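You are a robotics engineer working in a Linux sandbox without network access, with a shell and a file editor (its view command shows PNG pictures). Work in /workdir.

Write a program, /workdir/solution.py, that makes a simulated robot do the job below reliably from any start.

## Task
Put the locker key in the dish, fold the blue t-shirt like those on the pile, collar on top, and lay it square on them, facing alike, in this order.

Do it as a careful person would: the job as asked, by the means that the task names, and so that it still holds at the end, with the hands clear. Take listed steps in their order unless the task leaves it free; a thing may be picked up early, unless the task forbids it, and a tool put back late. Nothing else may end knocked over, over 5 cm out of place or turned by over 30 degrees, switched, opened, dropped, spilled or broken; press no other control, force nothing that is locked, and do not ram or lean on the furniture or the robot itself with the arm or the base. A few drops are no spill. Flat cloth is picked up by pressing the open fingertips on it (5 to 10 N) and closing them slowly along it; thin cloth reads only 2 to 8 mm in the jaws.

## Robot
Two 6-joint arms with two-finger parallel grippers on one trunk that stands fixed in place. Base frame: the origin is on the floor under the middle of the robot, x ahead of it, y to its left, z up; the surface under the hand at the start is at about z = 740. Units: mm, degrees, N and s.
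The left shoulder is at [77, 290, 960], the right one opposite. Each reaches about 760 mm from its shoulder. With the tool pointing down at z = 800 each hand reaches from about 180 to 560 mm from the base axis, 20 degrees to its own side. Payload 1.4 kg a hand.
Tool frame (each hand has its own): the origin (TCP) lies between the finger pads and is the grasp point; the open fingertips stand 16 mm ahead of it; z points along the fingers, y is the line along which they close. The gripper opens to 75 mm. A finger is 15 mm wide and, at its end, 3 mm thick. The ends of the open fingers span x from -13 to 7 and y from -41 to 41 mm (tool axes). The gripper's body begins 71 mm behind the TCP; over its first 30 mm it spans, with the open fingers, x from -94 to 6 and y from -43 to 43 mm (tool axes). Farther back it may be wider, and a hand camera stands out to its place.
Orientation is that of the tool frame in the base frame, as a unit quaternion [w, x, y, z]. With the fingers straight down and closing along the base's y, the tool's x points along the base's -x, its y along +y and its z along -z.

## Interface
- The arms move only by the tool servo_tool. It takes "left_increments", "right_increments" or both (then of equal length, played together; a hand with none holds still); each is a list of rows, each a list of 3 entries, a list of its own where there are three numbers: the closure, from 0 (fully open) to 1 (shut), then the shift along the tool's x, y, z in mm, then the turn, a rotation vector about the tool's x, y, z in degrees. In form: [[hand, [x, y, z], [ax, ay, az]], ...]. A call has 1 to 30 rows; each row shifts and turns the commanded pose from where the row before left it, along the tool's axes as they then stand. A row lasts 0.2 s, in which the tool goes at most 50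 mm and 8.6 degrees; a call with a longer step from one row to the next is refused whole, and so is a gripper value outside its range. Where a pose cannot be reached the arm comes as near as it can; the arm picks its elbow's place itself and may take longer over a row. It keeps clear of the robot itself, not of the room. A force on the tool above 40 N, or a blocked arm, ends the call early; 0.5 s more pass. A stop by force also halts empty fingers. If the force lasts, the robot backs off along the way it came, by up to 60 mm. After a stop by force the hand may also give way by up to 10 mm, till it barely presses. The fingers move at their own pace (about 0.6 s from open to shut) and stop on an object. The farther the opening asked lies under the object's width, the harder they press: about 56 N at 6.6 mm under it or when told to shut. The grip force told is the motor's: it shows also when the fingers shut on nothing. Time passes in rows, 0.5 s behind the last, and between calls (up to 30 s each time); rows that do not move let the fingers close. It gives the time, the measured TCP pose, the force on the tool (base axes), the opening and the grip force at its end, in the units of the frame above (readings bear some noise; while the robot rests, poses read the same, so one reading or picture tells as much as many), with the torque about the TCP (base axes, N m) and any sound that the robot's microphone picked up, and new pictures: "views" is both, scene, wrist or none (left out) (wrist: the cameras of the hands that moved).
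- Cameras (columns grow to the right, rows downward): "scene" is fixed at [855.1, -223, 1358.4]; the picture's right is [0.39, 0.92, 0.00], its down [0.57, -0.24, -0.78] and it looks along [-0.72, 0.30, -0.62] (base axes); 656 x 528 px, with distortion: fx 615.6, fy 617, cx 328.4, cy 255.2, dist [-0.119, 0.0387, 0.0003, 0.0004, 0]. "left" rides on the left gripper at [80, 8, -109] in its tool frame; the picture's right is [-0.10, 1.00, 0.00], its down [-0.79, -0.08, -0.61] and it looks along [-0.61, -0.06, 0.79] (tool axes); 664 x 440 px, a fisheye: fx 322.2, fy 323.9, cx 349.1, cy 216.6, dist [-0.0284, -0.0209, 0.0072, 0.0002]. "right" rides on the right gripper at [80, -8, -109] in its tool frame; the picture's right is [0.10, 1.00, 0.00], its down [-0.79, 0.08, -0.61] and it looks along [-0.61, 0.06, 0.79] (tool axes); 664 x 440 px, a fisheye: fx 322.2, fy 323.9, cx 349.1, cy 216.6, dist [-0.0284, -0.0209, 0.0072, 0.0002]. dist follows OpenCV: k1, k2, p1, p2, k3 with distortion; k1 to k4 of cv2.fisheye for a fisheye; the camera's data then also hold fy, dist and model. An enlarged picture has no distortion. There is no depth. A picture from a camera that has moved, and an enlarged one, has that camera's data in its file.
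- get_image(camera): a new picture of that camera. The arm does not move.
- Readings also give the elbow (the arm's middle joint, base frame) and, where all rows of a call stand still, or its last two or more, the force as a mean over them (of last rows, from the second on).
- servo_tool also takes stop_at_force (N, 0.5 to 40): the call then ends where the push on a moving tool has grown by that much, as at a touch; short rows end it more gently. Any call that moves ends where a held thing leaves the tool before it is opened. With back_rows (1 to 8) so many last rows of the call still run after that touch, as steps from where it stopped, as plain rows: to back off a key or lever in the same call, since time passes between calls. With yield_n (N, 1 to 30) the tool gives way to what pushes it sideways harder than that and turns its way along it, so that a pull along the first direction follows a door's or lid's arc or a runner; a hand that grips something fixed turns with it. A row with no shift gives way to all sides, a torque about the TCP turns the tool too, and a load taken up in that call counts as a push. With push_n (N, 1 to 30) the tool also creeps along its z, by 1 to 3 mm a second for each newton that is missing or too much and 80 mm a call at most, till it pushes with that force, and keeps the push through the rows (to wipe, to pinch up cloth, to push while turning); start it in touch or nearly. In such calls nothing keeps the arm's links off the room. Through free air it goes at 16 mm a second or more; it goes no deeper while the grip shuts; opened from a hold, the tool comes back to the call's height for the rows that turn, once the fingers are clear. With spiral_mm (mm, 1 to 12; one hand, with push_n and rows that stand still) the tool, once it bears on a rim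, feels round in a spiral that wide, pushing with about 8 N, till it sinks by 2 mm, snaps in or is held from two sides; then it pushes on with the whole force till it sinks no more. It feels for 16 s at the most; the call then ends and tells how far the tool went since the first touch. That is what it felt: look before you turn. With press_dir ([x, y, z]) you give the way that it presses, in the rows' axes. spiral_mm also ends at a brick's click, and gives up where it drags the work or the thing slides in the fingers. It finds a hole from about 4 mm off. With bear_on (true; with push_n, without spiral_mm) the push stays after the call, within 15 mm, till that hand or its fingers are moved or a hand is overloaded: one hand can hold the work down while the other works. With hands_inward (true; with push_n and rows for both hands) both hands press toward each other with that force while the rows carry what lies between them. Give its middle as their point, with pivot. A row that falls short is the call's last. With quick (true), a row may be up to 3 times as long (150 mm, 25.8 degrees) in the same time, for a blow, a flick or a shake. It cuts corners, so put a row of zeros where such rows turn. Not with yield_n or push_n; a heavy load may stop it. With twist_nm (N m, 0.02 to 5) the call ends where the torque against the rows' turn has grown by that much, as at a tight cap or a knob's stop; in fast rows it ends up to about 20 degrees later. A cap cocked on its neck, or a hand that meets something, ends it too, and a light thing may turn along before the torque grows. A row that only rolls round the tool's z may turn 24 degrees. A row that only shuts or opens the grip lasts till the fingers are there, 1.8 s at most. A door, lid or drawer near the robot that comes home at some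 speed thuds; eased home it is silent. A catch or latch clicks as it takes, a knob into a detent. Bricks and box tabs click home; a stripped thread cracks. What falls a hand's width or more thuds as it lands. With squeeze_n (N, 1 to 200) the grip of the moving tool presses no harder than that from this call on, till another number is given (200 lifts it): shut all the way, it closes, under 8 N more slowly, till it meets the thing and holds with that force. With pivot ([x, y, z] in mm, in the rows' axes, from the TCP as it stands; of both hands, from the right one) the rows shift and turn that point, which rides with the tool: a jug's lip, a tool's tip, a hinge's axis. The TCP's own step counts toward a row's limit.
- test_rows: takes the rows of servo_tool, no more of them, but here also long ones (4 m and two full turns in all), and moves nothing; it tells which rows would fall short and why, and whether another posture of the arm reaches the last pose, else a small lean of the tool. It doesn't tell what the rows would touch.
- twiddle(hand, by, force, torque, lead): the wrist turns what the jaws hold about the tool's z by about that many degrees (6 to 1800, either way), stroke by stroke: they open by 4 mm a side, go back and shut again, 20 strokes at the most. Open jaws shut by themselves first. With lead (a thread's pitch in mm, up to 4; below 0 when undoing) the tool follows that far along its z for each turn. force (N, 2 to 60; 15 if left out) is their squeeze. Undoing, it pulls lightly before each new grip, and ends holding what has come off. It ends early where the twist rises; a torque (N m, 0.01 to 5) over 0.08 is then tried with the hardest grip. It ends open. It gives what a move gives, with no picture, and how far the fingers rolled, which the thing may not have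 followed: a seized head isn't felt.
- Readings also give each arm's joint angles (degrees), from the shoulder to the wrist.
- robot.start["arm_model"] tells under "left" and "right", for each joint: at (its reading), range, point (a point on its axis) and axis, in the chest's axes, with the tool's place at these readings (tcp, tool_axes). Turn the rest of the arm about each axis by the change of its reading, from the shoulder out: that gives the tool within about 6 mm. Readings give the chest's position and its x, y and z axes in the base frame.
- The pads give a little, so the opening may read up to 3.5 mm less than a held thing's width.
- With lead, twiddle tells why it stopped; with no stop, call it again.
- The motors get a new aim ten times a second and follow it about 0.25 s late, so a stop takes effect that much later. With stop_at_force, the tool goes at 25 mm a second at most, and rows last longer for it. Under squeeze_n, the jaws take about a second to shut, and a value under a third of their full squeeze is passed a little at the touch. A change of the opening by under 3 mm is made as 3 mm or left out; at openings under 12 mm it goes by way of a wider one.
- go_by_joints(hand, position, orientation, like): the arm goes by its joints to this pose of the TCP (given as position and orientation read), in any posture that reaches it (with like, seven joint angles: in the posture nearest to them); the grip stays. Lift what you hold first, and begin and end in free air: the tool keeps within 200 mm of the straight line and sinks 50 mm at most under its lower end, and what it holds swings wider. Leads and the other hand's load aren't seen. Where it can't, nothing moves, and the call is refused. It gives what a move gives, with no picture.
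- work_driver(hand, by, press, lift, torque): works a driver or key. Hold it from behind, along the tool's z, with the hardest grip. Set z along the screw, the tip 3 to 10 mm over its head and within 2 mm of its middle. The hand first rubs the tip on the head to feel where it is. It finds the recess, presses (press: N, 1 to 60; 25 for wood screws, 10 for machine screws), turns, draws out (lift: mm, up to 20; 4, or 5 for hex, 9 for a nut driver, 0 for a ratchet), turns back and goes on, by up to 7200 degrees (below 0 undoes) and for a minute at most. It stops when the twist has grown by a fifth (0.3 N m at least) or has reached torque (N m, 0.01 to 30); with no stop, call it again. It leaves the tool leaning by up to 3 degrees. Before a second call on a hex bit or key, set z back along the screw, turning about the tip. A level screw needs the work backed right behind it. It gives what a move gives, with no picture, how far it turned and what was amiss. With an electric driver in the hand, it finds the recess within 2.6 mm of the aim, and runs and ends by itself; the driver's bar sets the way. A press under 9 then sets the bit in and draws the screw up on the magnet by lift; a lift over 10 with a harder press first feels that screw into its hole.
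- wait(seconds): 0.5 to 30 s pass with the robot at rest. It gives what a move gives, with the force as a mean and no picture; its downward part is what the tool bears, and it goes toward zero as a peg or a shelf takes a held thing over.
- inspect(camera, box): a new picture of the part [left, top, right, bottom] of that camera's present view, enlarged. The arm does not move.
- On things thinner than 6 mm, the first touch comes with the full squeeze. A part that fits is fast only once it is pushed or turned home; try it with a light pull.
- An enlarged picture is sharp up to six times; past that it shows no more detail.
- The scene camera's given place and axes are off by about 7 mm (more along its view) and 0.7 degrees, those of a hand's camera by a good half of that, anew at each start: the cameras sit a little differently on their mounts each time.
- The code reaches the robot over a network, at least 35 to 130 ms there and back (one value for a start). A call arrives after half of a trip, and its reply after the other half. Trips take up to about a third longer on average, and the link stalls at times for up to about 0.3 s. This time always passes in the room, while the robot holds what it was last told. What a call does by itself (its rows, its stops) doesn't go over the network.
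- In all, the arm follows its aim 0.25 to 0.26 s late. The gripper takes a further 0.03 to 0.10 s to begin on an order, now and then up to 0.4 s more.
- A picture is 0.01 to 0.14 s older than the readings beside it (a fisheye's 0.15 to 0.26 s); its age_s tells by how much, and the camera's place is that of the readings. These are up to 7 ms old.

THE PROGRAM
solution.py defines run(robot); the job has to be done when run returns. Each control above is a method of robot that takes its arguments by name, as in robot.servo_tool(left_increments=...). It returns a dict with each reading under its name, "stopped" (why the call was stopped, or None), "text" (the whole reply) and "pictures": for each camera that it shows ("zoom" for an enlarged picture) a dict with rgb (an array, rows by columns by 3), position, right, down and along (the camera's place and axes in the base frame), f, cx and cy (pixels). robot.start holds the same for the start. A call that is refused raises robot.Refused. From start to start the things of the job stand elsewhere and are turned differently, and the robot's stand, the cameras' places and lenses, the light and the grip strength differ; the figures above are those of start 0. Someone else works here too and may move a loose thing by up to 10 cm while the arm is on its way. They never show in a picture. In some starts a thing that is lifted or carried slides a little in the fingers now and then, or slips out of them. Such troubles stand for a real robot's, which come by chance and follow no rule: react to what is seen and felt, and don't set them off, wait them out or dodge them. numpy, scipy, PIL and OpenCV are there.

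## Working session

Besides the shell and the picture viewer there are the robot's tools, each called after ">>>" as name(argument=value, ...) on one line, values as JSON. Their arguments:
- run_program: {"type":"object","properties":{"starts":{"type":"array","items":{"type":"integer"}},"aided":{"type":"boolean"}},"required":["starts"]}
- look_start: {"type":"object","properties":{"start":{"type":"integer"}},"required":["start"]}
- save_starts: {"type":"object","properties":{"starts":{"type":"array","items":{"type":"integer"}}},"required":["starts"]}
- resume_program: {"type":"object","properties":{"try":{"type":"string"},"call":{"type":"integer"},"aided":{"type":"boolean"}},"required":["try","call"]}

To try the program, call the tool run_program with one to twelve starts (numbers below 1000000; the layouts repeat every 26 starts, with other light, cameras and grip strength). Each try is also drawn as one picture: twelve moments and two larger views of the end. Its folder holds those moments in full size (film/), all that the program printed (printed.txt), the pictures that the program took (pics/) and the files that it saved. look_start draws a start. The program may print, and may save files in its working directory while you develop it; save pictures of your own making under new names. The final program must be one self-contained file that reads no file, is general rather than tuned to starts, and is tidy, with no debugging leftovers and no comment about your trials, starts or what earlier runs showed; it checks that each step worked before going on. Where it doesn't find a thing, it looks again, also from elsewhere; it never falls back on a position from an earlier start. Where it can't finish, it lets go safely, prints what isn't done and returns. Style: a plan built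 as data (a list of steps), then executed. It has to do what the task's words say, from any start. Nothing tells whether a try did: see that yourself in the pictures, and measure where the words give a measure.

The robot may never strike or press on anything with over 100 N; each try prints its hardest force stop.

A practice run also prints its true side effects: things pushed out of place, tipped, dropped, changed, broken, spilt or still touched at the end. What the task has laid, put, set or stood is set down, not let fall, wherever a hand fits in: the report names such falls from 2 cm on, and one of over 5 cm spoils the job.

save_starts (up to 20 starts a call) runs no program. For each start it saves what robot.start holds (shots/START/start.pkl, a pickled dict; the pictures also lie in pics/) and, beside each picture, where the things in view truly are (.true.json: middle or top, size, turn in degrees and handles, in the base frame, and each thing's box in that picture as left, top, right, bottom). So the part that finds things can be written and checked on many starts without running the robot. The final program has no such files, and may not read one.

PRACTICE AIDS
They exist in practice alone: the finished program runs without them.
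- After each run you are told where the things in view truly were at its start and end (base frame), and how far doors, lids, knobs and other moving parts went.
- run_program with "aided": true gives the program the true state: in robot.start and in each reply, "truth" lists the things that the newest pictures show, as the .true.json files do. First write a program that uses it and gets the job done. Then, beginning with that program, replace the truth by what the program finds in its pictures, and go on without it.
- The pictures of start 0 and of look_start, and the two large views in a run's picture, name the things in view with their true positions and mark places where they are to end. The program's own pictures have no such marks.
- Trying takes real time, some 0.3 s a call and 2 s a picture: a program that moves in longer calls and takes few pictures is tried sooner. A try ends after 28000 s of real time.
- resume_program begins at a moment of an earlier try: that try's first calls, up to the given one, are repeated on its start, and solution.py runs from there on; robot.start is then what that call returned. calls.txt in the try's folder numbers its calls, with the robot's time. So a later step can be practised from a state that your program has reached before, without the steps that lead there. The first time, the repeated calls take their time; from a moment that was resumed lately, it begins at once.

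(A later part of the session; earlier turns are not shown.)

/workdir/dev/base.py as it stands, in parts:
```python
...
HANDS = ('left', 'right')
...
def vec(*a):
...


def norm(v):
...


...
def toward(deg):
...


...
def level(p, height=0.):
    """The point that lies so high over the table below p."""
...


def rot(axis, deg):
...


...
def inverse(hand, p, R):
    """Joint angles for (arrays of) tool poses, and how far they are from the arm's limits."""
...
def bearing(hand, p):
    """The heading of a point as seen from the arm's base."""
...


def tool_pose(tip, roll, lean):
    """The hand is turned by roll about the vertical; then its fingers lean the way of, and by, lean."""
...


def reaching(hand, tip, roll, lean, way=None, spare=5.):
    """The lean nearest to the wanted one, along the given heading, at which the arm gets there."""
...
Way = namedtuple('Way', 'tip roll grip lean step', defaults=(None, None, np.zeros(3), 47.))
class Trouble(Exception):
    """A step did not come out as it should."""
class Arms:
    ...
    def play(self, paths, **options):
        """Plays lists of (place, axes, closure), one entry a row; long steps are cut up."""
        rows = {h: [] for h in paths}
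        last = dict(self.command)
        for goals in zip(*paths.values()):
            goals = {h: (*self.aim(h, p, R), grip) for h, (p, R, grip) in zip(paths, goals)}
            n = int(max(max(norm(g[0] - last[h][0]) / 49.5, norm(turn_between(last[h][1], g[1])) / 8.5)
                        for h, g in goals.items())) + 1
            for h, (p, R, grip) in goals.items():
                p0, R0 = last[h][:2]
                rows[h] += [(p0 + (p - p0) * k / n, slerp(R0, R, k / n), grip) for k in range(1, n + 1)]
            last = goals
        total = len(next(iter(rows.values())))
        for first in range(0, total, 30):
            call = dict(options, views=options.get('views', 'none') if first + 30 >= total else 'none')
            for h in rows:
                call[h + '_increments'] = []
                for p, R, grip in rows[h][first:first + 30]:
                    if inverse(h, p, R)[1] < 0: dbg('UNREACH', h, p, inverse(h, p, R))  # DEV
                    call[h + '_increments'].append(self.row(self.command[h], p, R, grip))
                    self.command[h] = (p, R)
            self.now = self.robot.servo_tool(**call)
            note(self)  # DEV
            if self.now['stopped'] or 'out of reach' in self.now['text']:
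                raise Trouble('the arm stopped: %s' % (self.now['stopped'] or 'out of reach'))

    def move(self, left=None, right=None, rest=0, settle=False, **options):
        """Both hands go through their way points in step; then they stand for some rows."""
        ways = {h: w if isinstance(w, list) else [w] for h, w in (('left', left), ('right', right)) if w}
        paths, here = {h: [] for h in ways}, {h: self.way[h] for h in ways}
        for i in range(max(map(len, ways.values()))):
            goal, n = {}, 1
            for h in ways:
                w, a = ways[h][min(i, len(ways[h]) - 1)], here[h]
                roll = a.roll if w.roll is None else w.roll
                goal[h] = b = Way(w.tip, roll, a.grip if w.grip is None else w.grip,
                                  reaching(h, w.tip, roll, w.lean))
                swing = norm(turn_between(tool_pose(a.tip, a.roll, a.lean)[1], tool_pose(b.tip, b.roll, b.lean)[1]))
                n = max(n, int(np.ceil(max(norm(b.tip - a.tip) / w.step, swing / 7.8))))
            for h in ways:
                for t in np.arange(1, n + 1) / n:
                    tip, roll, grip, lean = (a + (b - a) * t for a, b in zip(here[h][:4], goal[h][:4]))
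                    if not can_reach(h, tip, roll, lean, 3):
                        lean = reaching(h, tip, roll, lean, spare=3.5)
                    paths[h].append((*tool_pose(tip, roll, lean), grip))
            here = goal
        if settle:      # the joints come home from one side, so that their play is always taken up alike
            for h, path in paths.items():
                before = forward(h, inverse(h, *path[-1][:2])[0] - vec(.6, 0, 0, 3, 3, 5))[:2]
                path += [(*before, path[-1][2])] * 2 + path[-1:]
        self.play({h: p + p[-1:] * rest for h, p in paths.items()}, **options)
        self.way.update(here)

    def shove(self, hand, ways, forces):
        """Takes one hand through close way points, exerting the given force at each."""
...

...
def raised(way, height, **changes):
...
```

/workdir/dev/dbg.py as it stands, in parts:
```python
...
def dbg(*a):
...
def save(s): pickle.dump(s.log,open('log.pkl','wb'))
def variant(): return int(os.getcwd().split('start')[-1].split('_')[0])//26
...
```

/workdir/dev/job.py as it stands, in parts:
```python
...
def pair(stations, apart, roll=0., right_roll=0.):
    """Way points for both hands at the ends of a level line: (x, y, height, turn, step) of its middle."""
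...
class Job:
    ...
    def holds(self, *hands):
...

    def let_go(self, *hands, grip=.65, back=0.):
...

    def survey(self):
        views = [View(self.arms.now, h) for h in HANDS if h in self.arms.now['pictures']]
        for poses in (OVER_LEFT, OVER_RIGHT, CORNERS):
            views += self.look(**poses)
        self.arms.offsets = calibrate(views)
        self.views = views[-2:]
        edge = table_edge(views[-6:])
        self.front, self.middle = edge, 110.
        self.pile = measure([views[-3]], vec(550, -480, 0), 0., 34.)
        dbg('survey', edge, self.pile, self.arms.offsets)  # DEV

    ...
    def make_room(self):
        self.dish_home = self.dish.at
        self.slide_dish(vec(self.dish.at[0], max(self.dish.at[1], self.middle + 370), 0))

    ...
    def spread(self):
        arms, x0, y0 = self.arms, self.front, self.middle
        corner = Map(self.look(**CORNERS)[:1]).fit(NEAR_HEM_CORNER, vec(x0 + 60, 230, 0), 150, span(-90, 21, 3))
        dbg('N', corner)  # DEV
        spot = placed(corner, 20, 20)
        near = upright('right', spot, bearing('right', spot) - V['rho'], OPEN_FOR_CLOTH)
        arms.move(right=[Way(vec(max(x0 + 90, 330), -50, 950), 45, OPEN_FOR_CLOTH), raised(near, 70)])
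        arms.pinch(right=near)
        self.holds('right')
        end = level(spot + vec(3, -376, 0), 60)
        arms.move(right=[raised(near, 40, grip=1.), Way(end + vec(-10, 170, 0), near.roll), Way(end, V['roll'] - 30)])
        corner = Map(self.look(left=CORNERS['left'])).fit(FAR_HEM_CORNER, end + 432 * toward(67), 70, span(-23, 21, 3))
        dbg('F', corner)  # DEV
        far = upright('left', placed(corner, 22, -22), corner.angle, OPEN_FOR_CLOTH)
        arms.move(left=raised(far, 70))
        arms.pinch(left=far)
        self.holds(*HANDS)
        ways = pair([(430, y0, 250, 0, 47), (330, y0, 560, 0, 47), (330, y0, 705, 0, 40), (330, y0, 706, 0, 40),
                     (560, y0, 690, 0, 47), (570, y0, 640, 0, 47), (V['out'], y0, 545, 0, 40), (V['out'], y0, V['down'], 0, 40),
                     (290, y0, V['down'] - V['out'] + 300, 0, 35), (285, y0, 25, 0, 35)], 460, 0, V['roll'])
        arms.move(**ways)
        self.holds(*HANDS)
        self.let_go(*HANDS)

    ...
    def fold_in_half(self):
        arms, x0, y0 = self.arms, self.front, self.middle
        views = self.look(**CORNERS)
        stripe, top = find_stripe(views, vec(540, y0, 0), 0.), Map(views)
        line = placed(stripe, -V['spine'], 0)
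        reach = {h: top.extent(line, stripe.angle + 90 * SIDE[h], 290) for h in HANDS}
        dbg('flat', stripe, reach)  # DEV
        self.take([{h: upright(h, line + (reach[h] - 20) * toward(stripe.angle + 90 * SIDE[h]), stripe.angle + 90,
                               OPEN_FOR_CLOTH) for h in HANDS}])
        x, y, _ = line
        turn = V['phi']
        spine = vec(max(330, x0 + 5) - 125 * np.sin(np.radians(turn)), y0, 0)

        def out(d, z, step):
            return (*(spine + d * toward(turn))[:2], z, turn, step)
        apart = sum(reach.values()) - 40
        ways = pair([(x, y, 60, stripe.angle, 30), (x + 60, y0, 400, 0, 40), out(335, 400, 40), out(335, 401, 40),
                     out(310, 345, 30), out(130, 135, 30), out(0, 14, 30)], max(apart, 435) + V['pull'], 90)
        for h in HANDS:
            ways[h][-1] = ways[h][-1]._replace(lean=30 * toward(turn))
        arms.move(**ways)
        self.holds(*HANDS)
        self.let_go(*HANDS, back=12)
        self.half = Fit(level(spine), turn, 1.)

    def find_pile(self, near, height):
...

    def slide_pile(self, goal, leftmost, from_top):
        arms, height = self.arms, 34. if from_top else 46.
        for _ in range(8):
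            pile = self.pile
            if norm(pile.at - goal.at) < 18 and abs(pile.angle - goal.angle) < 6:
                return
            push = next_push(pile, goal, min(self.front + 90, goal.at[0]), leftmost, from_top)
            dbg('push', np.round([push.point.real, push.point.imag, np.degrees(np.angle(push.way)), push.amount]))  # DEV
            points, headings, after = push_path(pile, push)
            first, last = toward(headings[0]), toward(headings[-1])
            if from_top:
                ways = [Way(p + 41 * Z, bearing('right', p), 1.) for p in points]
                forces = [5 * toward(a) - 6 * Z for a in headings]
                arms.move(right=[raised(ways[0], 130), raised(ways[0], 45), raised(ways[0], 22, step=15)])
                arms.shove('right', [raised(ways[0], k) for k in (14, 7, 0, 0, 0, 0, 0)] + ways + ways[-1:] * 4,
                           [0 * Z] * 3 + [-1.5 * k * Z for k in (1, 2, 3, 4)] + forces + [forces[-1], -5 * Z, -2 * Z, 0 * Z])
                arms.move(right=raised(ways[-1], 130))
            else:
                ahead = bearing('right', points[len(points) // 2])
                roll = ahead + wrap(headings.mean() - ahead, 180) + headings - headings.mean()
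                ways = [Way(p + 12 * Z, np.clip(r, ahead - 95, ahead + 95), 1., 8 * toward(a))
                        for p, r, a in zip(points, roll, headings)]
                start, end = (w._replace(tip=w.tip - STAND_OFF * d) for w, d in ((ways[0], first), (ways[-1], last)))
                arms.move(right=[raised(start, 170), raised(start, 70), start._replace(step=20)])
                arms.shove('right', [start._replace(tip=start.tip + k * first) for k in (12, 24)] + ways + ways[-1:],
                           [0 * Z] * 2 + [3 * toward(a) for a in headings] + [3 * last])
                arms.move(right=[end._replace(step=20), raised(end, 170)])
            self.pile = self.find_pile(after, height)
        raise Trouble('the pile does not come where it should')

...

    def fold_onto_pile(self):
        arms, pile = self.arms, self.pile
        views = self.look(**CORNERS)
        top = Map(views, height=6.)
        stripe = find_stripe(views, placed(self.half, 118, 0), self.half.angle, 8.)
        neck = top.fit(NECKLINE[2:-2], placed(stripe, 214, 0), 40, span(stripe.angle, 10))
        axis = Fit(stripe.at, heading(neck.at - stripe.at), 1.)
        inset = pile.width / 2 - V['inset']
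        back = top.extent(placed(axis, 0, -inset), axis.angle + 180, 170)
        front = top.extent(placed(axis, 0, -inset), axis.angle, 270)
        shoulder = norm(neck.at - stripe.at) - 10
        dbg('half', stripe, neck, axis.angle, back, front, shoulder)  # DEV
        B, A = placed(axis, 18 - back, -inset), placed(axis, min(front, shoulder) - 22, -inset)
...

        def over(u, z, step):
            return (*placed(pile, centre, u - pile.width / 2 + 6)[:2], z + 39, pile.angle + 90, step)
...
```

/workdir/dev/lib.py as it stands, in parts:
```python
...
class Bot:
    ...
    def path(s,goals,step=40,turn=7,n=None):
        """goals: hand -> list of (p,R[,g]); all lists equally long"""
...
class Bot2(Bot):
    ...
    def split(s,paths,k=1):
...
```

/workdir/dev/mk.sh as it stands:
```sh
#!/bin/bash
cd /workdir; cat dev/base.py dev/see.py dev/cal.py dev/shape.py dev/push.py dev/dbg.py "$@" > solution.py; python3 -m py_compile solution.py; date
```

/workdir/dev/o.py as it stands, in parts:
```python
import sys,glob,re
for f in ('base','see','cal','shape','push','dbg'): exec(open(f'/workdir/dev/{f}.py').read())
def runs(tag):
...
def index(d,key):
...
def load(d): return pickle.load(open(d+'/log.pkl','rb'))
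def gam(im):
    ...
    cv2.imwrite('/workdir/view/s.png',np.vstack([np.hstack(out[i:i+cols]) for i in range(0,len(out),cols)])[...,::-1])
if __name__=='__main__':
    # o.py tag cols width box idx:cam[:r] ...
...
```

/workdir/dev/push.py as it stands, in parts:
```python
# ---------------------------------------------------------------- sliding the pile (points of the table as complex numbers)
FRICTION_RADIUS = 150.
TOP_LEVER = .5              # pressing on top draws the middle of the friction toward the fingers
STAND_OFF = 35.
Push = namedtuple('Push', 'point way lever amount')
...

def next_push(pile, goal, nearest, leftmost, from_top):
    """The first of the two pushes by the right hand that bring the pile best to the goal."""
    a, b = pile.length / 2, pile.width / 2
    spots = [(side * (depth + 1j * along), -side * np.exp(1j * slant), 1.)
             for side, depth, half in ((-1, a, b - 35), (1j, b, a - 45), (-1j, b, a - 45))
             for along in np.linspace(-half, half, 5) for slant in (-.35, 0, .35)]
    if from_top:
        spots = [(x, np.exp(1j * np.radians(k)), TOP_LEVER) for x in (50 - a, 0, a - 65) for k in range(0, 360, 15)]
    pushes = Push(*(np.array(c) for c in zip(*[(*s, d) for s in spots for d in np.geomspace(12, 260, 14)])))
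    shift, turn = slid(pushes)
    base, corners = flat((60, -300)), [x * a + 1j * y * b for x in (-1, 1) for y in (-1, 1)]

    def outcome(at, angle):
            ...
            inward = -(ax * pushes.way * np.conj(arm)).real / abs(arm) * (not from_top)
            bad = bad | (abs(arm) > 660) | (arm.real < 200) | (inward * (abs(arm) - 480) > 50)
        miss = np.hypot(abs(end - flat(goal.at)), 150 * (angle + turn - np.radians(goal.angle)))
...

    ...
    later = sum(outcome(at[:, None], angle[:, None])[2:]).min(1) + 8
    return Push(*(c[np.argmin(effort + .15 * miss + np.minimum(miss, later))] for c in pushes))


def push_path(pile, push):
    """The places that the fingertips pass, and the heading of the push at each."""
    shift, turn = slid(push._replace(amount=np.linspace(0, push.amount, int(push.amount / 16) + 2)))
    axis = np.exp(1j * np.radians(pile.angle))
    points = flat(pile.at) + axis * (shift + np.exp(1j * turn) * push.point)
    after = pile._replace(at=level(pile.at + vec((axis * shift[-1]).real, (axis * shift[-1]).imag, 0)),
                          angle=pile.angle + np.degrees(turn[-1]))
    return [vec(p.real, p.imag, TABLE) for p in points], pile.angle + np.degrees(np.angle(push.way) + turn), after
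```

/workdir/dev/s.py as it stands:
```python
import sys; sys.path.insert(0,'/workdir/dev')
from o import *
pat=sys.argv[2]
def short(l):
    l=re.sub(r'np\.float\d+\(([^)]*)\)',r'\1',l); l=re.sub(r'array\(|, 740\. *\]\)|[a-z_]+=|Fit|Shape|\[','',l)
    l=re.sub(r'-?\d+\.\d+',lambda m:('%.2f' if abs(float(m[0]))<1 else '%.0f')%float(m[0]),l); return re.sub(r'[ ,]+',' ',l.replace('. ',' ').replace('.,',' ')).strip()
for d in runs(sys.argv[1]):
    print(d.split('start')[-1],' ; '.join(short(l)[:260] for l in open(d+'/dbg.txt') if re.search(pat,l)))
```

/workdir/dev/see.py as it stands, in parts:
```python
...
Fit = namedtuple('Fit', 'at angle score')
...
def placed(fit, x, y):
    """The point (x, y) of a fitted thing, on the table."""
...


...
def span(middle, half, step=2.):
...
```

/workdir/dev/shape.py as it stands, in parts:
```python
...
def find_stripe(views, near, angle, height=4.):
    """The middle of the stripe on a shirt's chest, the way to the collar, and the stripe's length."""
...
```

View /workdir/view/s.png

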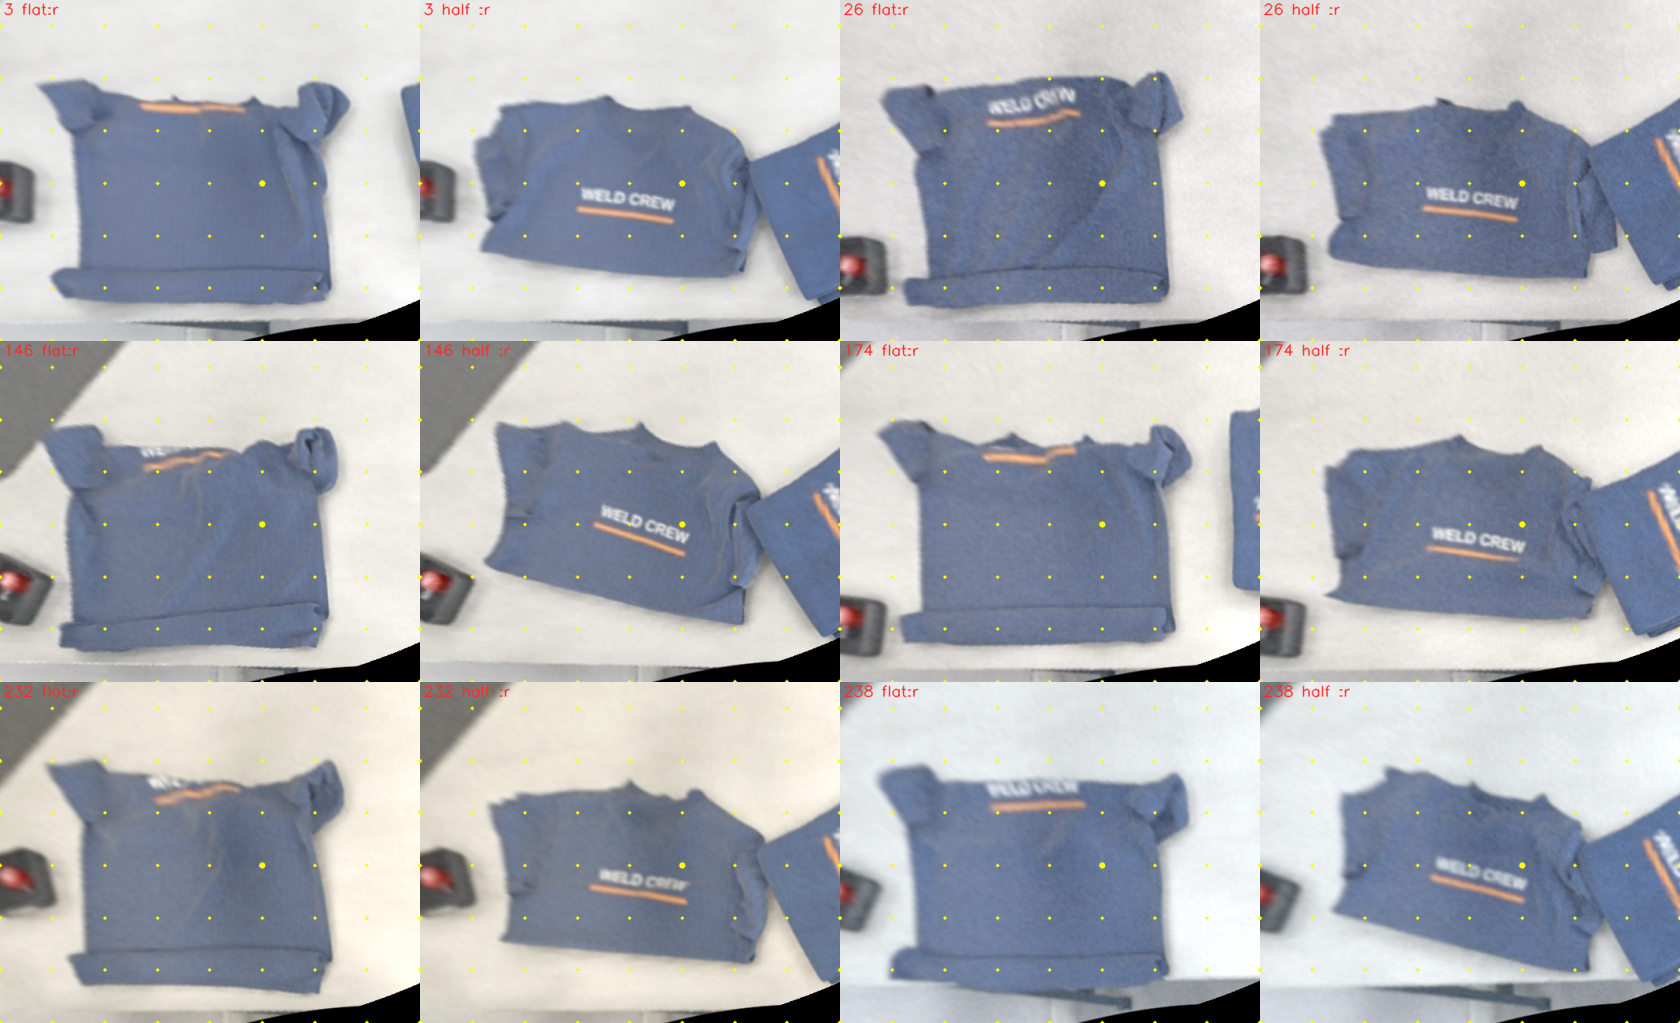

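```bash
cd /workdir; python3 dev/s.py 019_3+26+174+204+232+275 '^(push|pile|== pile_back)' | sed 's/ ; push/\n  push/g; s/ ; ==/\n==/g' | cut -c1-120; python3 - <<'E'
import pickle
l=pickle.load(open('/workdir/runs/019_start3/log.pkl','rb'))
print(l[0]['truth'])
E
grep -n "out of reach" -B3 runs/019_start59/dbg.txt runs/019_start89/dbg.txt | cut -c1-420
```

```text
3 pile ( 542 -448 740 ]) 12) ( 542 -452 740.]) 12 0.66)
  push -122 0 75 205.] ; pile ( 604 -292 740 ]) -19) ( 566 -324 740.]) -29 0.38)
  push 107 0 -105 162.] ; pile ( 448 -403 740 ]) -50) ( 470 -426 740.]) -58 0.38)
  push -122 0 150 80.] ; pile ( 466 -350 740 ]) -64) ( 460 -352 740.]) -65 0.36) ; pile ( 460 -352 740.]) -65) ( 446 -34
== pile_back
  push -172 -96 -20 205.] ; pile ( 577 -477 740 ]) 13) ( 554 -426 740.]) 24 0.33)
  push 127 131 -110 31.] ; pile ( 554 -457 740 ]) 18) ( 536 -458 740.]) -5 0.36)
  push 63 -131 70 31.] ; pile ( 547 -429 740 ]) 3) ( 532 -426 740.]) 9 0.33)
  push -63 131 -90 24.] ; pile ( 537 -450 740 ]) 13) ( 562 -456 740.]) 31 0.34)
  push -172 96 20 12.] ; pile ( 570 -447 740 ]) 27) ( 574 -434 740.]) 7 0.31)
  push -127 -131 110 31.] ; pile ( 563 -405 740 ]) -6) ( 594 -412 740.]) -11 0.34)
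  push -127 131 -110 50.] ; pile ( 576 -458 740 ]) 9) ( 598 -470 740.]) 29 0.33)
  push -172 96 20 12.] ; pile ( 606 -461 740 ]) 25) ( 616 -450 740.]) 5 0.32)
26 pile ( 481 -554 740 ]) 5) ( 478 -558 740.]) 5 0.68)
  push -125 0 90 260.] ; pile ( 536 -356 740 ]) -37) ( 500 -362 740.]) -50 0.39)
  push -125 0 120 39.] ; pile ( 510 -329 740 ]) -55) ( 504 -336 740.]) -58 0.36)
  push 110 0 -105 39.] ; pile ( 470 -343 740 ]) -63) ( 486 -342 740.]) -62 0.37) ; pile ( 486 -342 740.]) -62) ( 472 -33
== pile_back
  push -175 48 -20 205.] ; pile ( 512 -531 740 ]) -55) ( 514 -554 740.]) -56 0.38)
  push -130 131 -110 101.]
174 pile ( 537 -397 740 ]) -0.12) ( 538 -396 740.]) -0.12 0.66)
  push 105 0 -105 205.] ; pile ( 447 -552 740 ]) -27) ( 482 -522 740.]) -41 0.62)
  push -120 0 135 205.] ; pile ( 488 -334 740 ]) -63) ( 458 -348 740.]) -71 0.55)
  push 105 0 105 39.] ; pile ( 485 -326 740 ]) -66) ( 470 -334 740.]) -67 0.55) ; pile ( 470 -334 740.]) -67) ( 468 -340
== pile_back
  push -170 0 -20 80.] ; pile ( 482 -418 740 ]) -54) ( 506 -450 740.]) -55 0.36)
  push -125 134 -90 63.] ; pile ( 462 -494 740 ]) -35) ( 458 -492 740.]) -32 0.37)
  push 63 -134 70 128.] ; pile ( 530 -389 740 ]) 2) ( 524 -380 740.]) 14 0.41)
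  push 125 134 -70 31.] ; pile ( 538 -407 740 ]) 1) ( 524 -404 740.]) 1 0.44) ; pile ( 524 -404 740.]) 1) ( 524 -404 740
204 pile ( 458 -414 740 ]) -6) ( 460 -414 740.]) -6 0.66)
  push 108 0 -90 162.] ; pile ( 419 -548 740 ]) -28) ( 432 -528 740.]) -38 0.59)
  push -123 0 135 205.] ; pile ( 430 -340 740 ]) -61) ( 408 -336 740.]) -69 0.40)
  push 108 0 60 63.] ; pile ( 464 -345 740 ]) -62) ( 436 -346 740.]) -61 0.45)
  push 0 0 75 31.] ; pile ( 466 -338 740 ]) -61) ( 450 -344 740.]) -61 0.46)
  push 0 0 75 19.] ; pile ( 469 -339 740 ]) -61) ( 450 -344 740.]) -61 0.47)
  push 0 0 75 19.] ; pile ( 469 -339 740 ]) -61) ( 450 -346 740.]) -61 0.47)
  push 0 0 75 19.] ; pile ( 469 -341 740 ]) -61) ( 450 -344 740.]) -61 0.47)
  push 0 0 75 19.] ; pile ( 469 -339 740 ]) -61) ( 450 -344 740.]) -61 0.47)
232 pile ( 521 -538 740 ]) 7) ( 520 -530 740.]) 7 0.63)
  push -123 0 90 260.] ; pile ( 567 -323 740 ]) -33) ( 520 -344 740.]) -44 0.48)
  push 108 0 -105 80.] ; pile ( 456 -372 740 ]) -55) ( 466 -376 740.]) -57 0.48)
  push -123 0 135 39.] ; pile ( 472 -340 740 ]) -61) ( 464 -348 740.]) -62 0.44) ; pile ( 464 -348 740.]) -62) ( 452 -33
== pile_back
  push -173 97 -20 63.] ; pile ( 459 -398 740 ]) -66) ( 458 -380 740.]) -65 0.44)
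  push -64 132 -70 39.] ; pile ( 431 -408 740 ]) -64) ( 428 -422 740.]) -60 0.42)
  push 128 -132 70 101.] ; pile ( 512 -371 740 ]) -17) ( 500 -352 740.]) -1 0.38)
  push 0 132 -70 80.] ; pile ( 520 -429 740 ]) -10) ( 504 -434 740.]) -11 0.40)
  push -64 132 -90 101.] ; pile ( 498 -534 740 ]) 5) ( 522 -530 740.]) 11 0.42) ; pile ( 522 -530 740.]) 11) ( 522 -530 
275 pile ( 470 -435 740 ]) 16) ( 474 -438 740.]) 16 0.69)
  push 110 0 -105 162.] ; pile ( 445 -576 740 ]) -6) ( 464 -540 740.]) -16 0.57)
  push -125 0 105 260.] ; pile ( 529 -336 740 ]) -55) ( 462 -358 740.]) -66 0.35)
  push 110 0 120 24.] ; pile ( 473 -339 740 ]) -64) ( 470 -338 740.]) -63 0.36) ; pile ( 470 -338 740.]) -63) ( 468 -322
== pile_back
  push -130 131 -70 205.] ; pile ( 392 -508 740 ]) -22) ( 460 -472 740.]) -29 0.39)
  push 130 -131 90 80.] ; pile ( 482 -396 740 ]) -3) ( 448 -394 740.]) 10 0.34)
  push 0 131 -110 63.] ; pile ( 441 -456 740 ]) 17) ( 450 -470 740.]) 21 0.36)
  push -175 0 20 31.] ; pile ( 474 -451 740 ]) 16) ( 506 -446 740.]) 11 0.36)
  push -65 -131 110 50.] ; pile ( 485 -401 740 ]) -2) ( 502 -414 740.]) 4 0.36)
  push -130 131 -110 24.] ; pile ( 497 -438 740 ]) 14) ( 502 -448 740.]) 16 0.36)
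  push -130 -131 110 31.] ; pile ( 487 -421 740 ]) 3) ( 508 -420 740.]) 1 0.36)
  push -65 -131 110 39.] ; pile ( 497 -382 740 ]) -9) ( 522 -374 740.]) -9 0.38)
[{'name': 'locker key', 'centre': [339.0, -194.0, 748.0], 'size': [58.0, 34.0, 17.0], 'yaw': 101.0, 'tilt': 0, 'foot_top_z': [740.0, 757.0]}, {'name': 'dish', 'top': [479.0, 390.0, 744.0], 'size': [94.0, 94.0], 'yaw': -88.0}, {'name': 'blue t-shirt', 'centre': [467.0, 16.0, 755.0], 'corners': [[648.0, 304.0, 742.0], [287.0, 276.0, 742.0], [454.0, -215.0, 773.0], [496.0, -210.0, 783.0]], 'top_z': 803.0, 'own_corners': [[648.0, 304.0, 742.0], [287.0, 276.0, 742.0], [372.0, 12.0, 741.0], [561.0, 31.0, 741.0]], 'lies_open': 0.39, 'neck': [453.0, -71.0, 772.0]}, {'name': 'dish', 'centre': [479.0, 390.0, 752.0], 'size': [110.0, 110.0, 25.0], 'yaw': -88.0, 'tilt': 0, 'foot_top_z': [740.0, 765.0]}]
runs/019_start59/dbg.txt-72-#48 t=167.0 (3s)  | l [356 -26 825] e[ 1 -1  5] F[ 0 -1  1] g45.1 | r [588 -72 831] e[ 0 -2  7] F[-4 -4  0] g44.9  
runs/019_start59/dbg.txt-73-#49 t=170.3 (38s)  | l [356 -26 763] e[ 12 -12  25] F[-4  4  9] g4.8 | r [592 -67 767] e[19  8 38] F[-9 -4  7] g4.1  
runs/019_start59/dbg.txt-74-#50 t=176.3 (66s) s | l [ 301 -264 1290] e[  4   1 -17] F[-3  8 -7] g4.6 | r [ 412 -477 1319] e[ 1  3 -9] F[ 0  1 -2] g3.9  
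runs/019_start59/dbg.txt:75:#51 t=182.4 (68s) s | l [ 281 -279  823] e[ 5  3 17] F[ 0 -4  0] g4.6 | r [ 405 -505  816] e[3 0 7] F[-2  4  2] g3.9  ["left hand out of reach, approached as far as the arm can: row 27 (row 27: the arm would meet the robot's body; short by 5.0 mm and 1.0 degrees)"]
runs/019_start59/dbg.txt:76:TROUBLE the arm stopped: out of reach
--
runs/019_start89/dbg.txt-79-#53 t=183.5 (33s)  | l [336 -12 761] e[ 15 -11  21] F[-1  2 10] g4.9 | r [568 -87 765] e[17  7 32] F[ 0  0 10] g6.8  
runs/019_start89/dbg.txt-80-#54 t=189.3 (71s) s | l [ 305 -258 1294] e[  7   1 -12] F[-1  5 -7] g4.4 | r [ 418 -476 1312] e[-2  6 -8] F[ 0  2 -2] g6.0  
runs/019_start89/dbg.txt-81-#55 t=195.5 (75s) s | l [ 285 -281  818] e[ 8 -5 12] F[1 4 0] g3.9 | r [ 414 -503  813] e[4 1 6] F[-1  3  2] g5.7  
runs/019_start89/dbg.txt:82:#56 t=196.9 (17s)  | l [ 279 -278  814] e[   6  -10 -122] F[ 1 -4 -1] g25.7 | r [ 408 -507  812] e[   2   -1 -127] F[0 0 0] g26.8  ["left hand out of reach, approached as far as the arm can: row 4 (row 4: the arm would meet the robot's body; short by 4.0 mm and 0.0 degrees)"]
runs/019_start89/dbg.txt:83:TROUBLE the arm stopped: out of reach
```

View /workdir/runs/019_start174/film/04_68s.png

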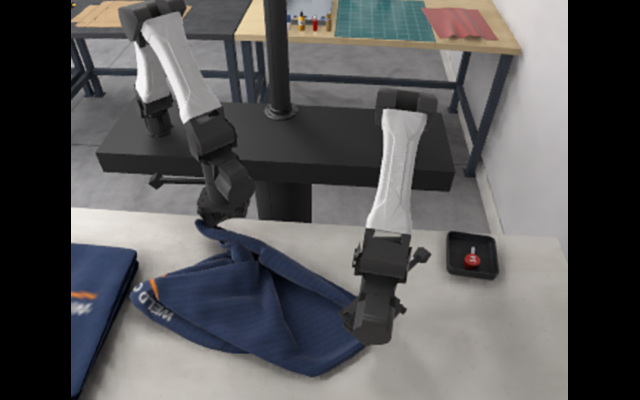

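```bash
cd /workdir; cat > dev/tr.py <<'E'
import sys; sys.path.insert(0,'/workdir/dev')
from o import *
def nums(l): return [float(x) for x in re.findall(r'-?\d+\.?\d*',re.sub(r'np\.float\d+','',l))]
if __name__=='__main__':
  for d in runs(sys.argv[1]):
    log=load(d); pile=None
    for l in open(d+'/dbg.txt'):
        if l[0]=='#': n=int(l[1:].split()[0])
        if l.startswith('pile'): v=nums(l); pile=Fit(vec(v[4],v[5],740),v[7],1)
        if l.startswith('== check'): break
    else: continue
    t=[t for r in log[n+1:n+4] for t in r.get('truth',[]) if t['name']=='blue t-shirt']
    if not t: continue
    t=t[0]; f=lambda p:((np.array(p)-pile.at)@rot(Z,pile.angle)).round().astype(int).tolist()
    print(d.split('start')[-1],[f(p)[:2] for p in t['corners']],'neck',f(t['neck']),'top',t['top_z'],'own',[f(p)[:2] for p in t['own_corners']],t['lies_open'],[k for k in t if k not in('name','centre','corners','top_z','own_corners','lies_open','neck')])
E
python3 dev/tr.py 019
```

```text
3 [[-184, 95], [-156, -125], [136, -128], [119, 119]] neck [137, -16, 55] top 826.0 own [[89, -55], [114, -16], [8, 35], [-10, -64]] 0.25 []
26 [[-196, 89], [-160, -120], [131, -130], [130, 127]] neck [139, 15, 53] top 823.0 own [[117, -49], [88, -78], [40, 11], [14, -42]] 0.25 []
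146 [[-190, 96], [-162, -110], [149, -105], [138, 141]] neck [147, 22, 41] top 828.0 own [[69, -63], [130, -65], [14, 48], [20, -45]] 0.26 []
174 [[-193, 96], [-152, -112], [179, -103], [114, 143]] neck [145, 14, 44] top 830.0 own [[96, -23], [151, -65], [85, 42], [-22, -57]] 0.26 []
232 [[-207, 104], [-150, -122], [143, -115], [115, 135]] neck [135, 17, 48] top 826.0 own [[78, -69], [67, -57], [34, 9], [6, -48]] 0.25 []
238 [[-157, 109], [-153, -122], [148, -150], [130, 111]] neck [146, -16, 41] top 842.0 own [[117, 9], [107, -112], [67, -13], [-13, -51]] 0.25 []
275 [[-173, 101], [-144, -121], [136, -134], [125, 140]] neck [139, -4, 44] top 842.0 own [[68, -80], [131, -73], [26, 13], [20, -66]] 0.25 []
```

```bash
cd /workdir; python3 - <<'E'
import sys; sys.path.insert(0,'dev')
from o import *
log=load('runs/019_start174')
a=gam(log[0]['pictures']['scene']['rgb'])
b=cv2.imread('runs/019_start174/film/00_0s.png')[...,::-1]
c=cv2.imread('runs/019_start3/film/01_'+[f for f in os.listdir('runs/019_start3/film') if f.startswith('01')][0][3:])[...,::-1]
ims=[cv2.resize(x,(700,420),interpolation=cv2.INTER_CUBIC) for x in (a[60:300,120:520],gam(b[20:260,120:520]))]
cv2.imwrite('view/s.png',np.hstack(ims)[...,::-1])
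E
```

```text
(no output)
```

View /workdir/view/s.png

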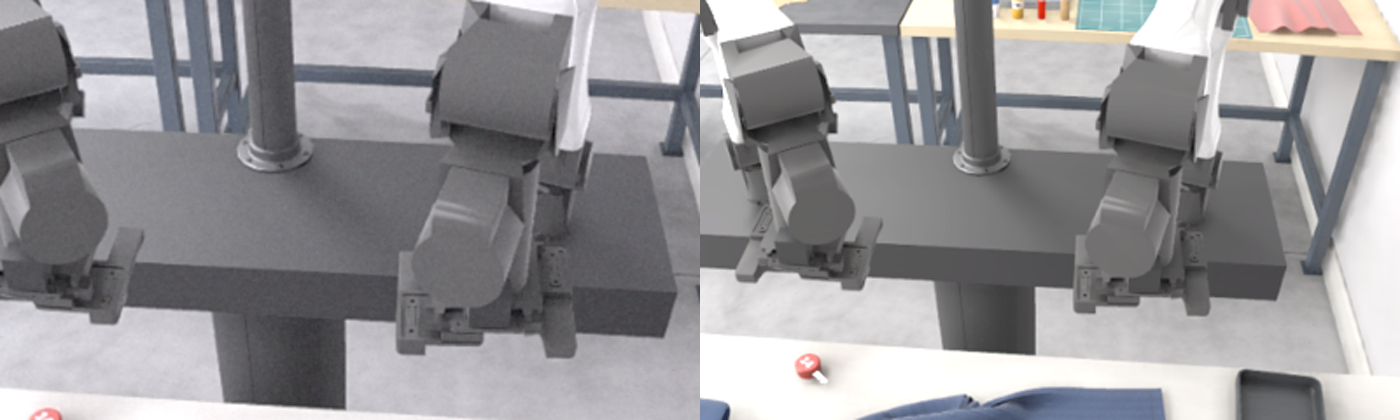

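```bash
cd /workdir; cp dev/job.py dev/job_019.py; cp dev/push.py dev/push_019.py; python3 - <<'E'
import re
def sub(f,a,b,n=1):
    s=open(f).read(); assert s.count(a)>=1,(f,a); open(f,'w').write(s.replace(a,b) if n==0 else s.replace(a,b,n))
B='dev/base.py'
sub(B,"""        last = dict(self.command)
        for goals""","""        last, pace = dict(self.command), 3 if options.get('quick') else 1
        for goals""")
sub(B,"for h, g in goals.items())) + 1","for h, g in goals.items()) / pace) + 1")
sub(B,"swing / 7.8))))","swing / (23 if options.get('quick') else 7.8)))))")
P='dev/push.py'
sub(P,"FRICTION_RADIUS = 150.","FRICTION_RADIUS = 120.")
sub(P,"STAND_OFF = 35.","STAND_OFF = 40.")
sub(P,'''def next_push(pile, goal, nearest, leftmost, from_top):
    """The first of the two pushes by the right hand that bring the pile best to the goal."""''','''def next_pushes(pile, goal, nearest, leftmost, from_top):
    """Pushes by the right hand, ranked by how well they and one more bring the pile to the goal."""''')
sub(P,"np.geomspace(12, 260, 14)","np.geomspace(12, 230 if from_top else 150, 14)")
sub(P,"(inward * (abs(arm) - 480) > 50)","(not from_top) & (abs(arm) > 560 - 120 * inward)")
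sub(P,"    return Push(*(c[np.argmin(effort + .15 * miss + np.minimum(miss, later))] for c in pushes))","    return [Push(*(c[k] for c in pushes)) for k in np.argsort(effort + .15 * miss + np.minimum(miss, later))[:60]]")
open(P,'a').write('''

HAND_HULL = np.array([(x, y * (3 + 22 * t), 16 - 87 * t) for t in (.25, .5, .75, 1) for x in (7, -13 - 65 * t) for y in (-1, 1)]
                     + [(x, y, z) for x, z in ((-94, -71), (6, -71), (58, -90), (102, -90), (102, -130)) for y in (-1, 1)
                        for y in [y * (50 if x < 10 else 28)]])


def room_for_hand(pile, way):
    """How far the hand, but for its fingertips, stays from the table and from what lies on the pile's lowest shirt."""
    p, R = tool_pose(way.tip, way.roll, way.lean)
    u, v, h = ((p + HAND_HULL @ R.T - pile.at) @ rot(Z, pile.angle)).T
    aside = np.maximum(abs(u) - pile.length / 2, abs(v) - pile.width / 2) - np.where(h > 40, 10, 0)
    return min(np.maximum(aside, h - 85).min(), h.min() - 5, inverse('right', p, R)[1])


def side_push(pile, push):
    """Way points for a push on the pile's lowest shirt, in the hand's roomiest pose, and that room."""
    points, headings, piles = push_path(pile, push)
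    ahead, best = bearing('right', points[len(points) // 2]), (None, -np.inf)
    for roll, lean in itertools.product(ahead + span(0, 90, 15), (12, 24, 36)):
        ways = [Way(p + 6 * Z, roll, 1., reaching('right', p + 6 * Z, roll, lean * toward(a)))
                for p, a in zip(points, headings)]
        room = min(room_for_hand(piles[k], ways[k]) for k in (0, -1))
        best = max(best, (ways, min(room, 5) - .03 * lean + .01 * min(room, 15)), key=lambda b: b[1])
    return best
''')
sub(P,'''    """The places that the fingertips pass, and the heading of the push at each."""''','''    """The places that the fingertips pass, the heading of the push at each, and the pile as it then stands."""''')
sub(P,'''    after = pile._replace(at=level(pile.at + vec((axis * shift[-1]).real, (axis * shift[-1]).imag, 0)),
                          angle=pile.angle + np.degrees(turn[-1]))
''','''    piles = [pile._replace(at=level(pile.at + vec(s.real, s.imag, 0)), angle=pile.angle + np.degrees(t))
             for s, t in zip(axis * shift, turn)]
''')
sub(P,"np.degrees(np.angle(push.way) + turn), after","np.degrees(np.angle(push.way) + turn), piles")
J='dev/job.py'
s=open(J).read()
a=s.index("    def slide_pile("); b=s.index("    def fold_onto_pile(")
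s=s[:a]+'''    def drag_pile(self, push, height, press):
        points, headings, piles = push_path(self.pile, push)
        points, headings = points + [points[-1] + 14 * toward(headings[-1])], np.r_[headings, headings[-1]]
        ways = [Way(p + height * Z, bearing('right', p), 1.) for p in points]
        forces = [(2 + .55 * press) * toward(a) - press * Z for a in headings]
        self.arms.move(right=[raised(ways[0], 130), raised(ways[0], 45), raised(ways[0], 22, step=15)])
        ramp = np.arange(1.5, press + .1, 1.5)
        self.arms.shove('right', [raised(ways[0], k) for k in (14, 7, 0)] + ways[:1] * len(ramp) + ways + ways[-1:] * 4,
                        [0 * Z] * 3 + [-f * Z for f in ramp] + forces + [forces[-1], -.8 * press * Z, -.4 * press * Z, 0 * Z])
        self.arms.move(right=raised(ways[-1], 130))
        return piles[-1]

    def push_pile(self, pushes):
        for k, push in enumerate(pushes):
            ways, room = side_push(self.pile, push)
            if room > 0:
                break
        else:
            raise Trouble('the hand cannot get at the pile')
        dbg('push', np.round([push.point.real, push.point.imag, np.degrees(np.angle(push.way)), push.amount]), k, room, ways[0].roll, ways[0].lean)  # DEV
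        _, headings, piles = push_path(self.pile, push)
        first, last = toward(headings[0]), toward(headings[-1])
        start, end = (w._replace(tip=w.tip - STAND_OFF * d) for w, d in ((ways[0], first), (ways[-1], last)))
        self.arms.move(right=[raised(start, 170), raised(start, 70), start._replace(step=20)])
        self.arms.shove('right', [start._replace(tip=start.tip + k * first) for k in (14, 28)] + ways + ways[-1:] * 2,
                        [0 * Z] * 2 + [3 * toward(a) for a in headings] + [3 * last] * 2)
        self.arms.move(right=[end._replace(step=20), raised(end, 170)])
        return piles[-1]

    def slide_pile(self, goal, leftmost, loaded):
        from_top = not loaded or V['press'] > 0
        for _ in range(8):
            pile = self.pile
            if norm(pile.at - goal.at) < 20 and abs(pile.angle - goal.angle) < (9 if loaded else 6):
                return
            pushes = next_pushes(pile, goal, min(self.front + 90, goal.at[0]), leftmost, from_top)
            if from_top:
                push = pushes[0]
                dbg('push', np.round([push.point.real, push.point.imag, np.degrees(np.angle(push.way)), push.amount]))  # DEV
                after = self.drag_pile(push, *((50, V['press']) if loaded else (41, 6)))
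            else:
                after = self.push_pile(pushes)
            self.pile = self.find_pile(after, 46. if loaded else 34.)
        raise Trouble('the pile does not come where it should')

    def fetch_pile(self):
        self.pile = self.pile_home = self.find_pile(self.pile, 34.)
        self.slide_pile(Fit(level(V['work']), V['work'][2], 1.), -140, False)

    def pile_back(self):
        self.slide_pile(self.pile_home, 0., True)

'''+s[b:]
a=s.index("        ways = pair([(430, y0, 250"); b=s.index("        self.holds(*HANDS)\n        self.let_go(*HANDS)\n")
s=s[:a]+'''        def line(*stations):
            return pair([(x, y0, z, 0, step) for x, z, step in stations], V['apart'], 0, V['roll'])
        arms.move(**line((430, 250, 47), (330, 560, 47), (330, 705, 40), (330, 706, 40)), views='scene')
        arms.move(**line(*V['spread']), quick=V['quick'])
'''+s[b:]
s=s.replace("edge, 110.","edge, 130.").replace("max(self.dish.at[1], self.middle + 370)","max(self.dish.at[1], 485)")
s=s.replace("find_stripe(views, vec(540, y0, 0), 0.)","find_stripe(views, vec(620, y0, 0), 0.)")
s=s.replace("placed(self.half, 118, 0)","placed(self.half, 125, 0)")
a=s.index("        def over(u, z, step):"); b=s.index("        self.holds(*HANDS)\n        self.let_go(*HANDS, back=12)\n\n    def check")
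s=s[:a]+'''        def over(u, z, step, turn=0, shift=0):
            return (*placed(pile, centre + shift, u - pile.width / 2 + 6)[:2], z + 39, pile.angle + 90 + turn, step)
        x, y, _ = (A + B) / 2
        ways = pair([(x, y, 100, roll + 90, 30), (x - 30, y - 10, 400, roll + 70, 40), (x - 60, y - 60, 545, roll + 55, 40)], apart, -90)
        for h, grasp in grasps.items():
            ways[h][0] = raised(grasp, 100, grip=1., step=30)
            ways[h][1] = ways[h][1]._replace(lean=grasp.lean)
        arms.move(**ways)
        for k, path in enumerate(V['lays']):
            if k:
                arms.move(**pair([over(30, 100, 40), over(130, 330, 45)], apart, -90))
            ways = pair([over(*p) for p in path], apart, -90)
            for h in HANDS:
                ways[h][-1] = ways[h][-1]._replace(lean=30 * toward(pile.angle + 90))
            arms.move(**{h: w[:3] for h, w in ways.items()})
            arms.move(**{h: w[3:] for h, w in ways.items()}, views='scene')
            dbg('lay', k)  # DEV
'''+s[b:]
open(J,'w').write(s)
E
cat > dev/e9.py <<'E'
V={}
def run(robot):
    v=variant()%12
    back=[(270,200,35),(268,25,35)]
    spread=[[(560,690,47),(620,650,47),(665,595,45),(680,560,40)]+back,
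            [(610,650,95),(675,560,56),(600,490,52)]+back,
            [(290,706,20),(620,630,115),(670,520,62),(600,440,55)]+back][v%3]
    def hang(t=0,s=0): return [(20,520,45,t,s),(20,521,45,t,s),(20,522,45,t,s),(40,490,40,t,s)]
    lays=[hang()+[(140,350,35),(290,275,35),(260,255,35),(100,170,30),(0,14,30)],
          hang(-6,20)+[(140,350,35,-12,20),(290,275,35,-12,20),(260,255,35,-10,15),(100,170,30,-4,5),(0,14,30)],
          hang()+[(150,360,35,-6),(295,265,35,-6),(295,240,35,-6),(220,190,35,-4),(90,110,30),(0,14,30)],
          hang(-6)+[(140,350,35,-12),(290,275,35,-12),(260,255,35,-10),(100,170,30,-4),(0,14,30)]]
    V.update(rho=20,roll=120,apart=460,spread=spread,quick=v%3>0,spine=135,phi=-7,pull=10,work=(495,-365,-62),inset=8,open=.4,stretch=6,lays=lays,press=[0,11,0,17][v%4])
    j=Job(robot)
    try:
        for step in (j.survey,j.key_into_dish,j.make_room,j.spread,j.fold_in_half,j.fetch_pile,j.fold_onto_pile,j.check,j.pile_back,j.dish_back,j.check):
            dbg('==',step.__name__); step()
    except Trouble as e: dbg('TROUBLE',e); print(e)
    finally: save(j.arms)
E
dev/mk.sh dev/job.py dev/e9.py; time python3 dev/fake.py 0 "0,240,(560,-480,0)" "26,240,(470,-400,15)" "52,340,(640,-580,-10)" "104,190,(470,-580,5)" "156,190,(640,-380,5)" "208,190,(470,-380,15)"
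```

```text
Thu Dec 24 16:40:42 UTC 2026
the pile does not come where it should
== 0 240 (560, -480, 0) 324.2
== fetch_pile push [-122.    0.   90.  183.]
== fetch_pile push [ 108.    0. -120.   93.]
== fetch_pile push [   0.    0. -105.   37.]
== pile_back push [-172.   98.  -20.   26.] 30 0.11287954396902698 29.713176138473955 [ 10.8 -33.9   0. ]
== pile_back push [-172.  -98.    0.   12.] 19 0.39176699164545165 29.59827368423746 [ 15.1 -32.7   0. ]
== pile_back push [-172.  -98.    0.   15.] 29 0.0794027534418543 38.4079041222268 [ 17.7 -31.3   0. ]
== pile_back push [-172.  -49.    0.   12.] 33 0.2587452219481059 41.57521898119136 [ 20.7 -29.5   0. ]
== pile_back push [-172.  -98.    0.   15.] 25 0.22291931498523176 44.37524897023206 [ 21.9 -28.6   0. ]
== pile_back push [  64. -132.   90.   57.] 13 0.3185272623907041 -44.86963557226977 [28.  23.5  0. ]
== pile_back push [   0. -132.   90.   12.] 16 0.25807218926475023 -38.98410559515408 [21.2 29.5  0. ]
== pile_back push [-172.  -49.    0.   12.] 22 0.006042052336748824 67.5661858048498 [ 30.4 -19.3   0. ]
== pile_back TROUBLE the pile does not come where it should
== 26 240 (470, -400, 15) 270.6
== fetch_pile push [108.   0. -75. 146.]
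== fetch_pile push [-122.    0.  120.  183.]
== fetch_pile push [108.   0. -75.  19.]
== pile_back push [-122.    0.  -90.  183.]
== pile_back push [108.   0.  75. 116.]
== pile_back push [-122.    0.  -30.   30.]
the pile does not come where it should
== 52 340 (640, -580, -10) 310.6
== fetch_pile push [-122.    0.  135.  230.]
== fetch_pile push [ 108.    0. -135.   74.]
== pile_back push [-172.    0.    0.  124.] 3 0.5118464225673258 32.58631203538654 [ 17.6 -31.4   0. ]
== pile_back push [   0. -132.   90.   15.] 22 0.725600029197996 -61.87298223993975 [31.4 17.6  0. ]
== pile_back push [-172.    0.    0.   38.] 21 0.0737429258741448 38.23217949429626 [ 17.6 -31.4   0. ]
== pile_back push [-172.  -98.    0.   26.] 16 0.023268707711009355 38.99926416223742 [ 17.6 -31.4   0. ]
== pile_back push [-172.  -98.    0.   12.] 12 0.13279905639681877 47.50047516978762 [ 22.8 -27.8   0. ]
== pile_back push [   0. -132.   90.   12.] 28 1.5725334404082938 -50.24881376115319 [42.  13.1  0. ]
== pile_back push [-172.  -49.    0.   12.] 29 0.034855993492016 53.601907496274016 [ 25.  -25.9   0. ]
== pile_back push [-172.  -49.    0.   12.] 30 0.3087467053917623 52.129229732051236 [ 26.  -24.9   0. ]
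== pile_back TROUBLE the pile does not come where it should
the pile does not come where it should
== 104 190 (470, -580, 5) 307.2
== fetch_pile push [-122.    0.  105.  230.]
== fetch_pile push [-122.    0.  120.   59.]
== pile_back push [-172.   98.  -20.   47.] 44 0.11160776226128596 27.504916041696895 [  9.1 -34.5   0. ]
== pile_back push [-172.   98.  -20.   84.] 23 0.48965395764255637 19.64761038931351 [  9.3 -34.5   0. ]
== pile_back push [-172.  -98.    0.   12.] 35 0.3770458669061076 16.569919326946717 [  7.2 -35.3   0. ]
== pile_back push [-172.  -98.    0.   15.] 40 0.0320932301161951 25.915538590291142 [ 10.1 -34.6   0. ]
== pile_back push [-172.  -49.    0.   12.] 38 0.229304557193038 28.755721259312168 [ 13.4 -33.4   0. ]
== pile_back push [-172.  -98.    0.   12.] 31 0.06007917389060388 33.470627865939484 [ 14.8 -32.8   0. ]
== pile_back push [  64. -132.   90.   12.] 39 0.9400271840037785 -58.5922117232961 [34.3 14.6  0. ]
== pile_back push [-172.  -49.    0.   12.] 45 0.28839122215576046 38.01208442731604 [ 19.  -30.6   0. ]
== pile_back TROUBLE the pile does not come where it should
the pile does not come where it should
== 156 190 (640, -380, 5) 326.2
== fetch_pile push [-122.    0.  120.   93.]
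== fetch_pile push [ 108.    0. -120.  183.]
== fetch_pile push [-122.    0.   75.   59.]
== pile_back push [ 128. -132.   90.   69.] 7 0.173681778738705 -69.9696958935815 [31.9 16.7  0. ]
== pile_back push [-172.    0.    0.   57.] 27 0.36319349564821285 67.7670500137363 [ 32.  -16.6   0. ]
== pile_back push [-172.  -49.    0.   12.] 28 0.05351328394035299 71.96101193966781 [ 32.  -16.6   0. ]
== pile_back push [-172.  -49.    0.   12.] 32 0.3515739801132667 70.23769149844291 [ 32.6 -15.2   0. ]
== pile_back push [-172.  -98.    0.   12.] 21 0.12361595051080677 75.58556654958889 [ 33.2 -13.9   0. ]
== pile_back push [-172.  -98.    0.   15.] 34 0.023307182596716346 -106.82159642028677 [ 34.2 -11.2   0. ]
== pile_back push [-172.  -49.    0.   12.] 33 0.21716676334526447 78.96466402490765 [35.2 -7.7  0. ]
== pile_back push [-172.  -49.    0.   12.] 27 0.44895446026920716 -101.87887853640534 [35.4 -6.3  0. ]
== pile_back TROUBLE the pile does not come where it should
the pile does not come where it should
== 208 190 (470, -380, 15) 293.6
== fetch_pile push [108.   0. -90. 146.]
== fetch_pile push [-122.    0.  105.  183.]
== pile_back push [ 128. -132.   90.   18.] 19 0.05305636362157195 -59.73785539424311 [31.  18.3  0. ]
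== pile_back push [ 128. -132.   90.   12.] 16 0.31796318553189473 -56.09888699971246 [27.7 23.   0. ]
== pile_back push [ 128. -132.  110.   12.] 28 2.103733592727581 -54.25622223890957 [30.9 24.9  0. ]
== pile_back push [ 128. -132.  110.   12.] 35 2.948301327696551 -37.41589619672489 [31.  25.5  0. ]
== pile_back push [ 128. -132.   90.   18.] 6 1.3140269799677486 -35.763288784979125 [31.  24.9  0. ]
== pile_back push [  64. -132.   90.   12.] 23 0.9382224496233709 -31.385201788053383 [22.7 29.9  0. ]
== pile_back push [  64. -132.   90.   12.] 22 0.7326149780428431 -29.82790599708434 [24.9 29.8  0. ]
== pile_back push [   0. -132.   90.   12.] 25 0.3558897679246609 -27.374269436769236 [13.6 33.3  0. ]
== pile_back TROUBLE the pile does not come where it should
real	1m17.905s
user	1m16.474s
sys	0m0.770s
```

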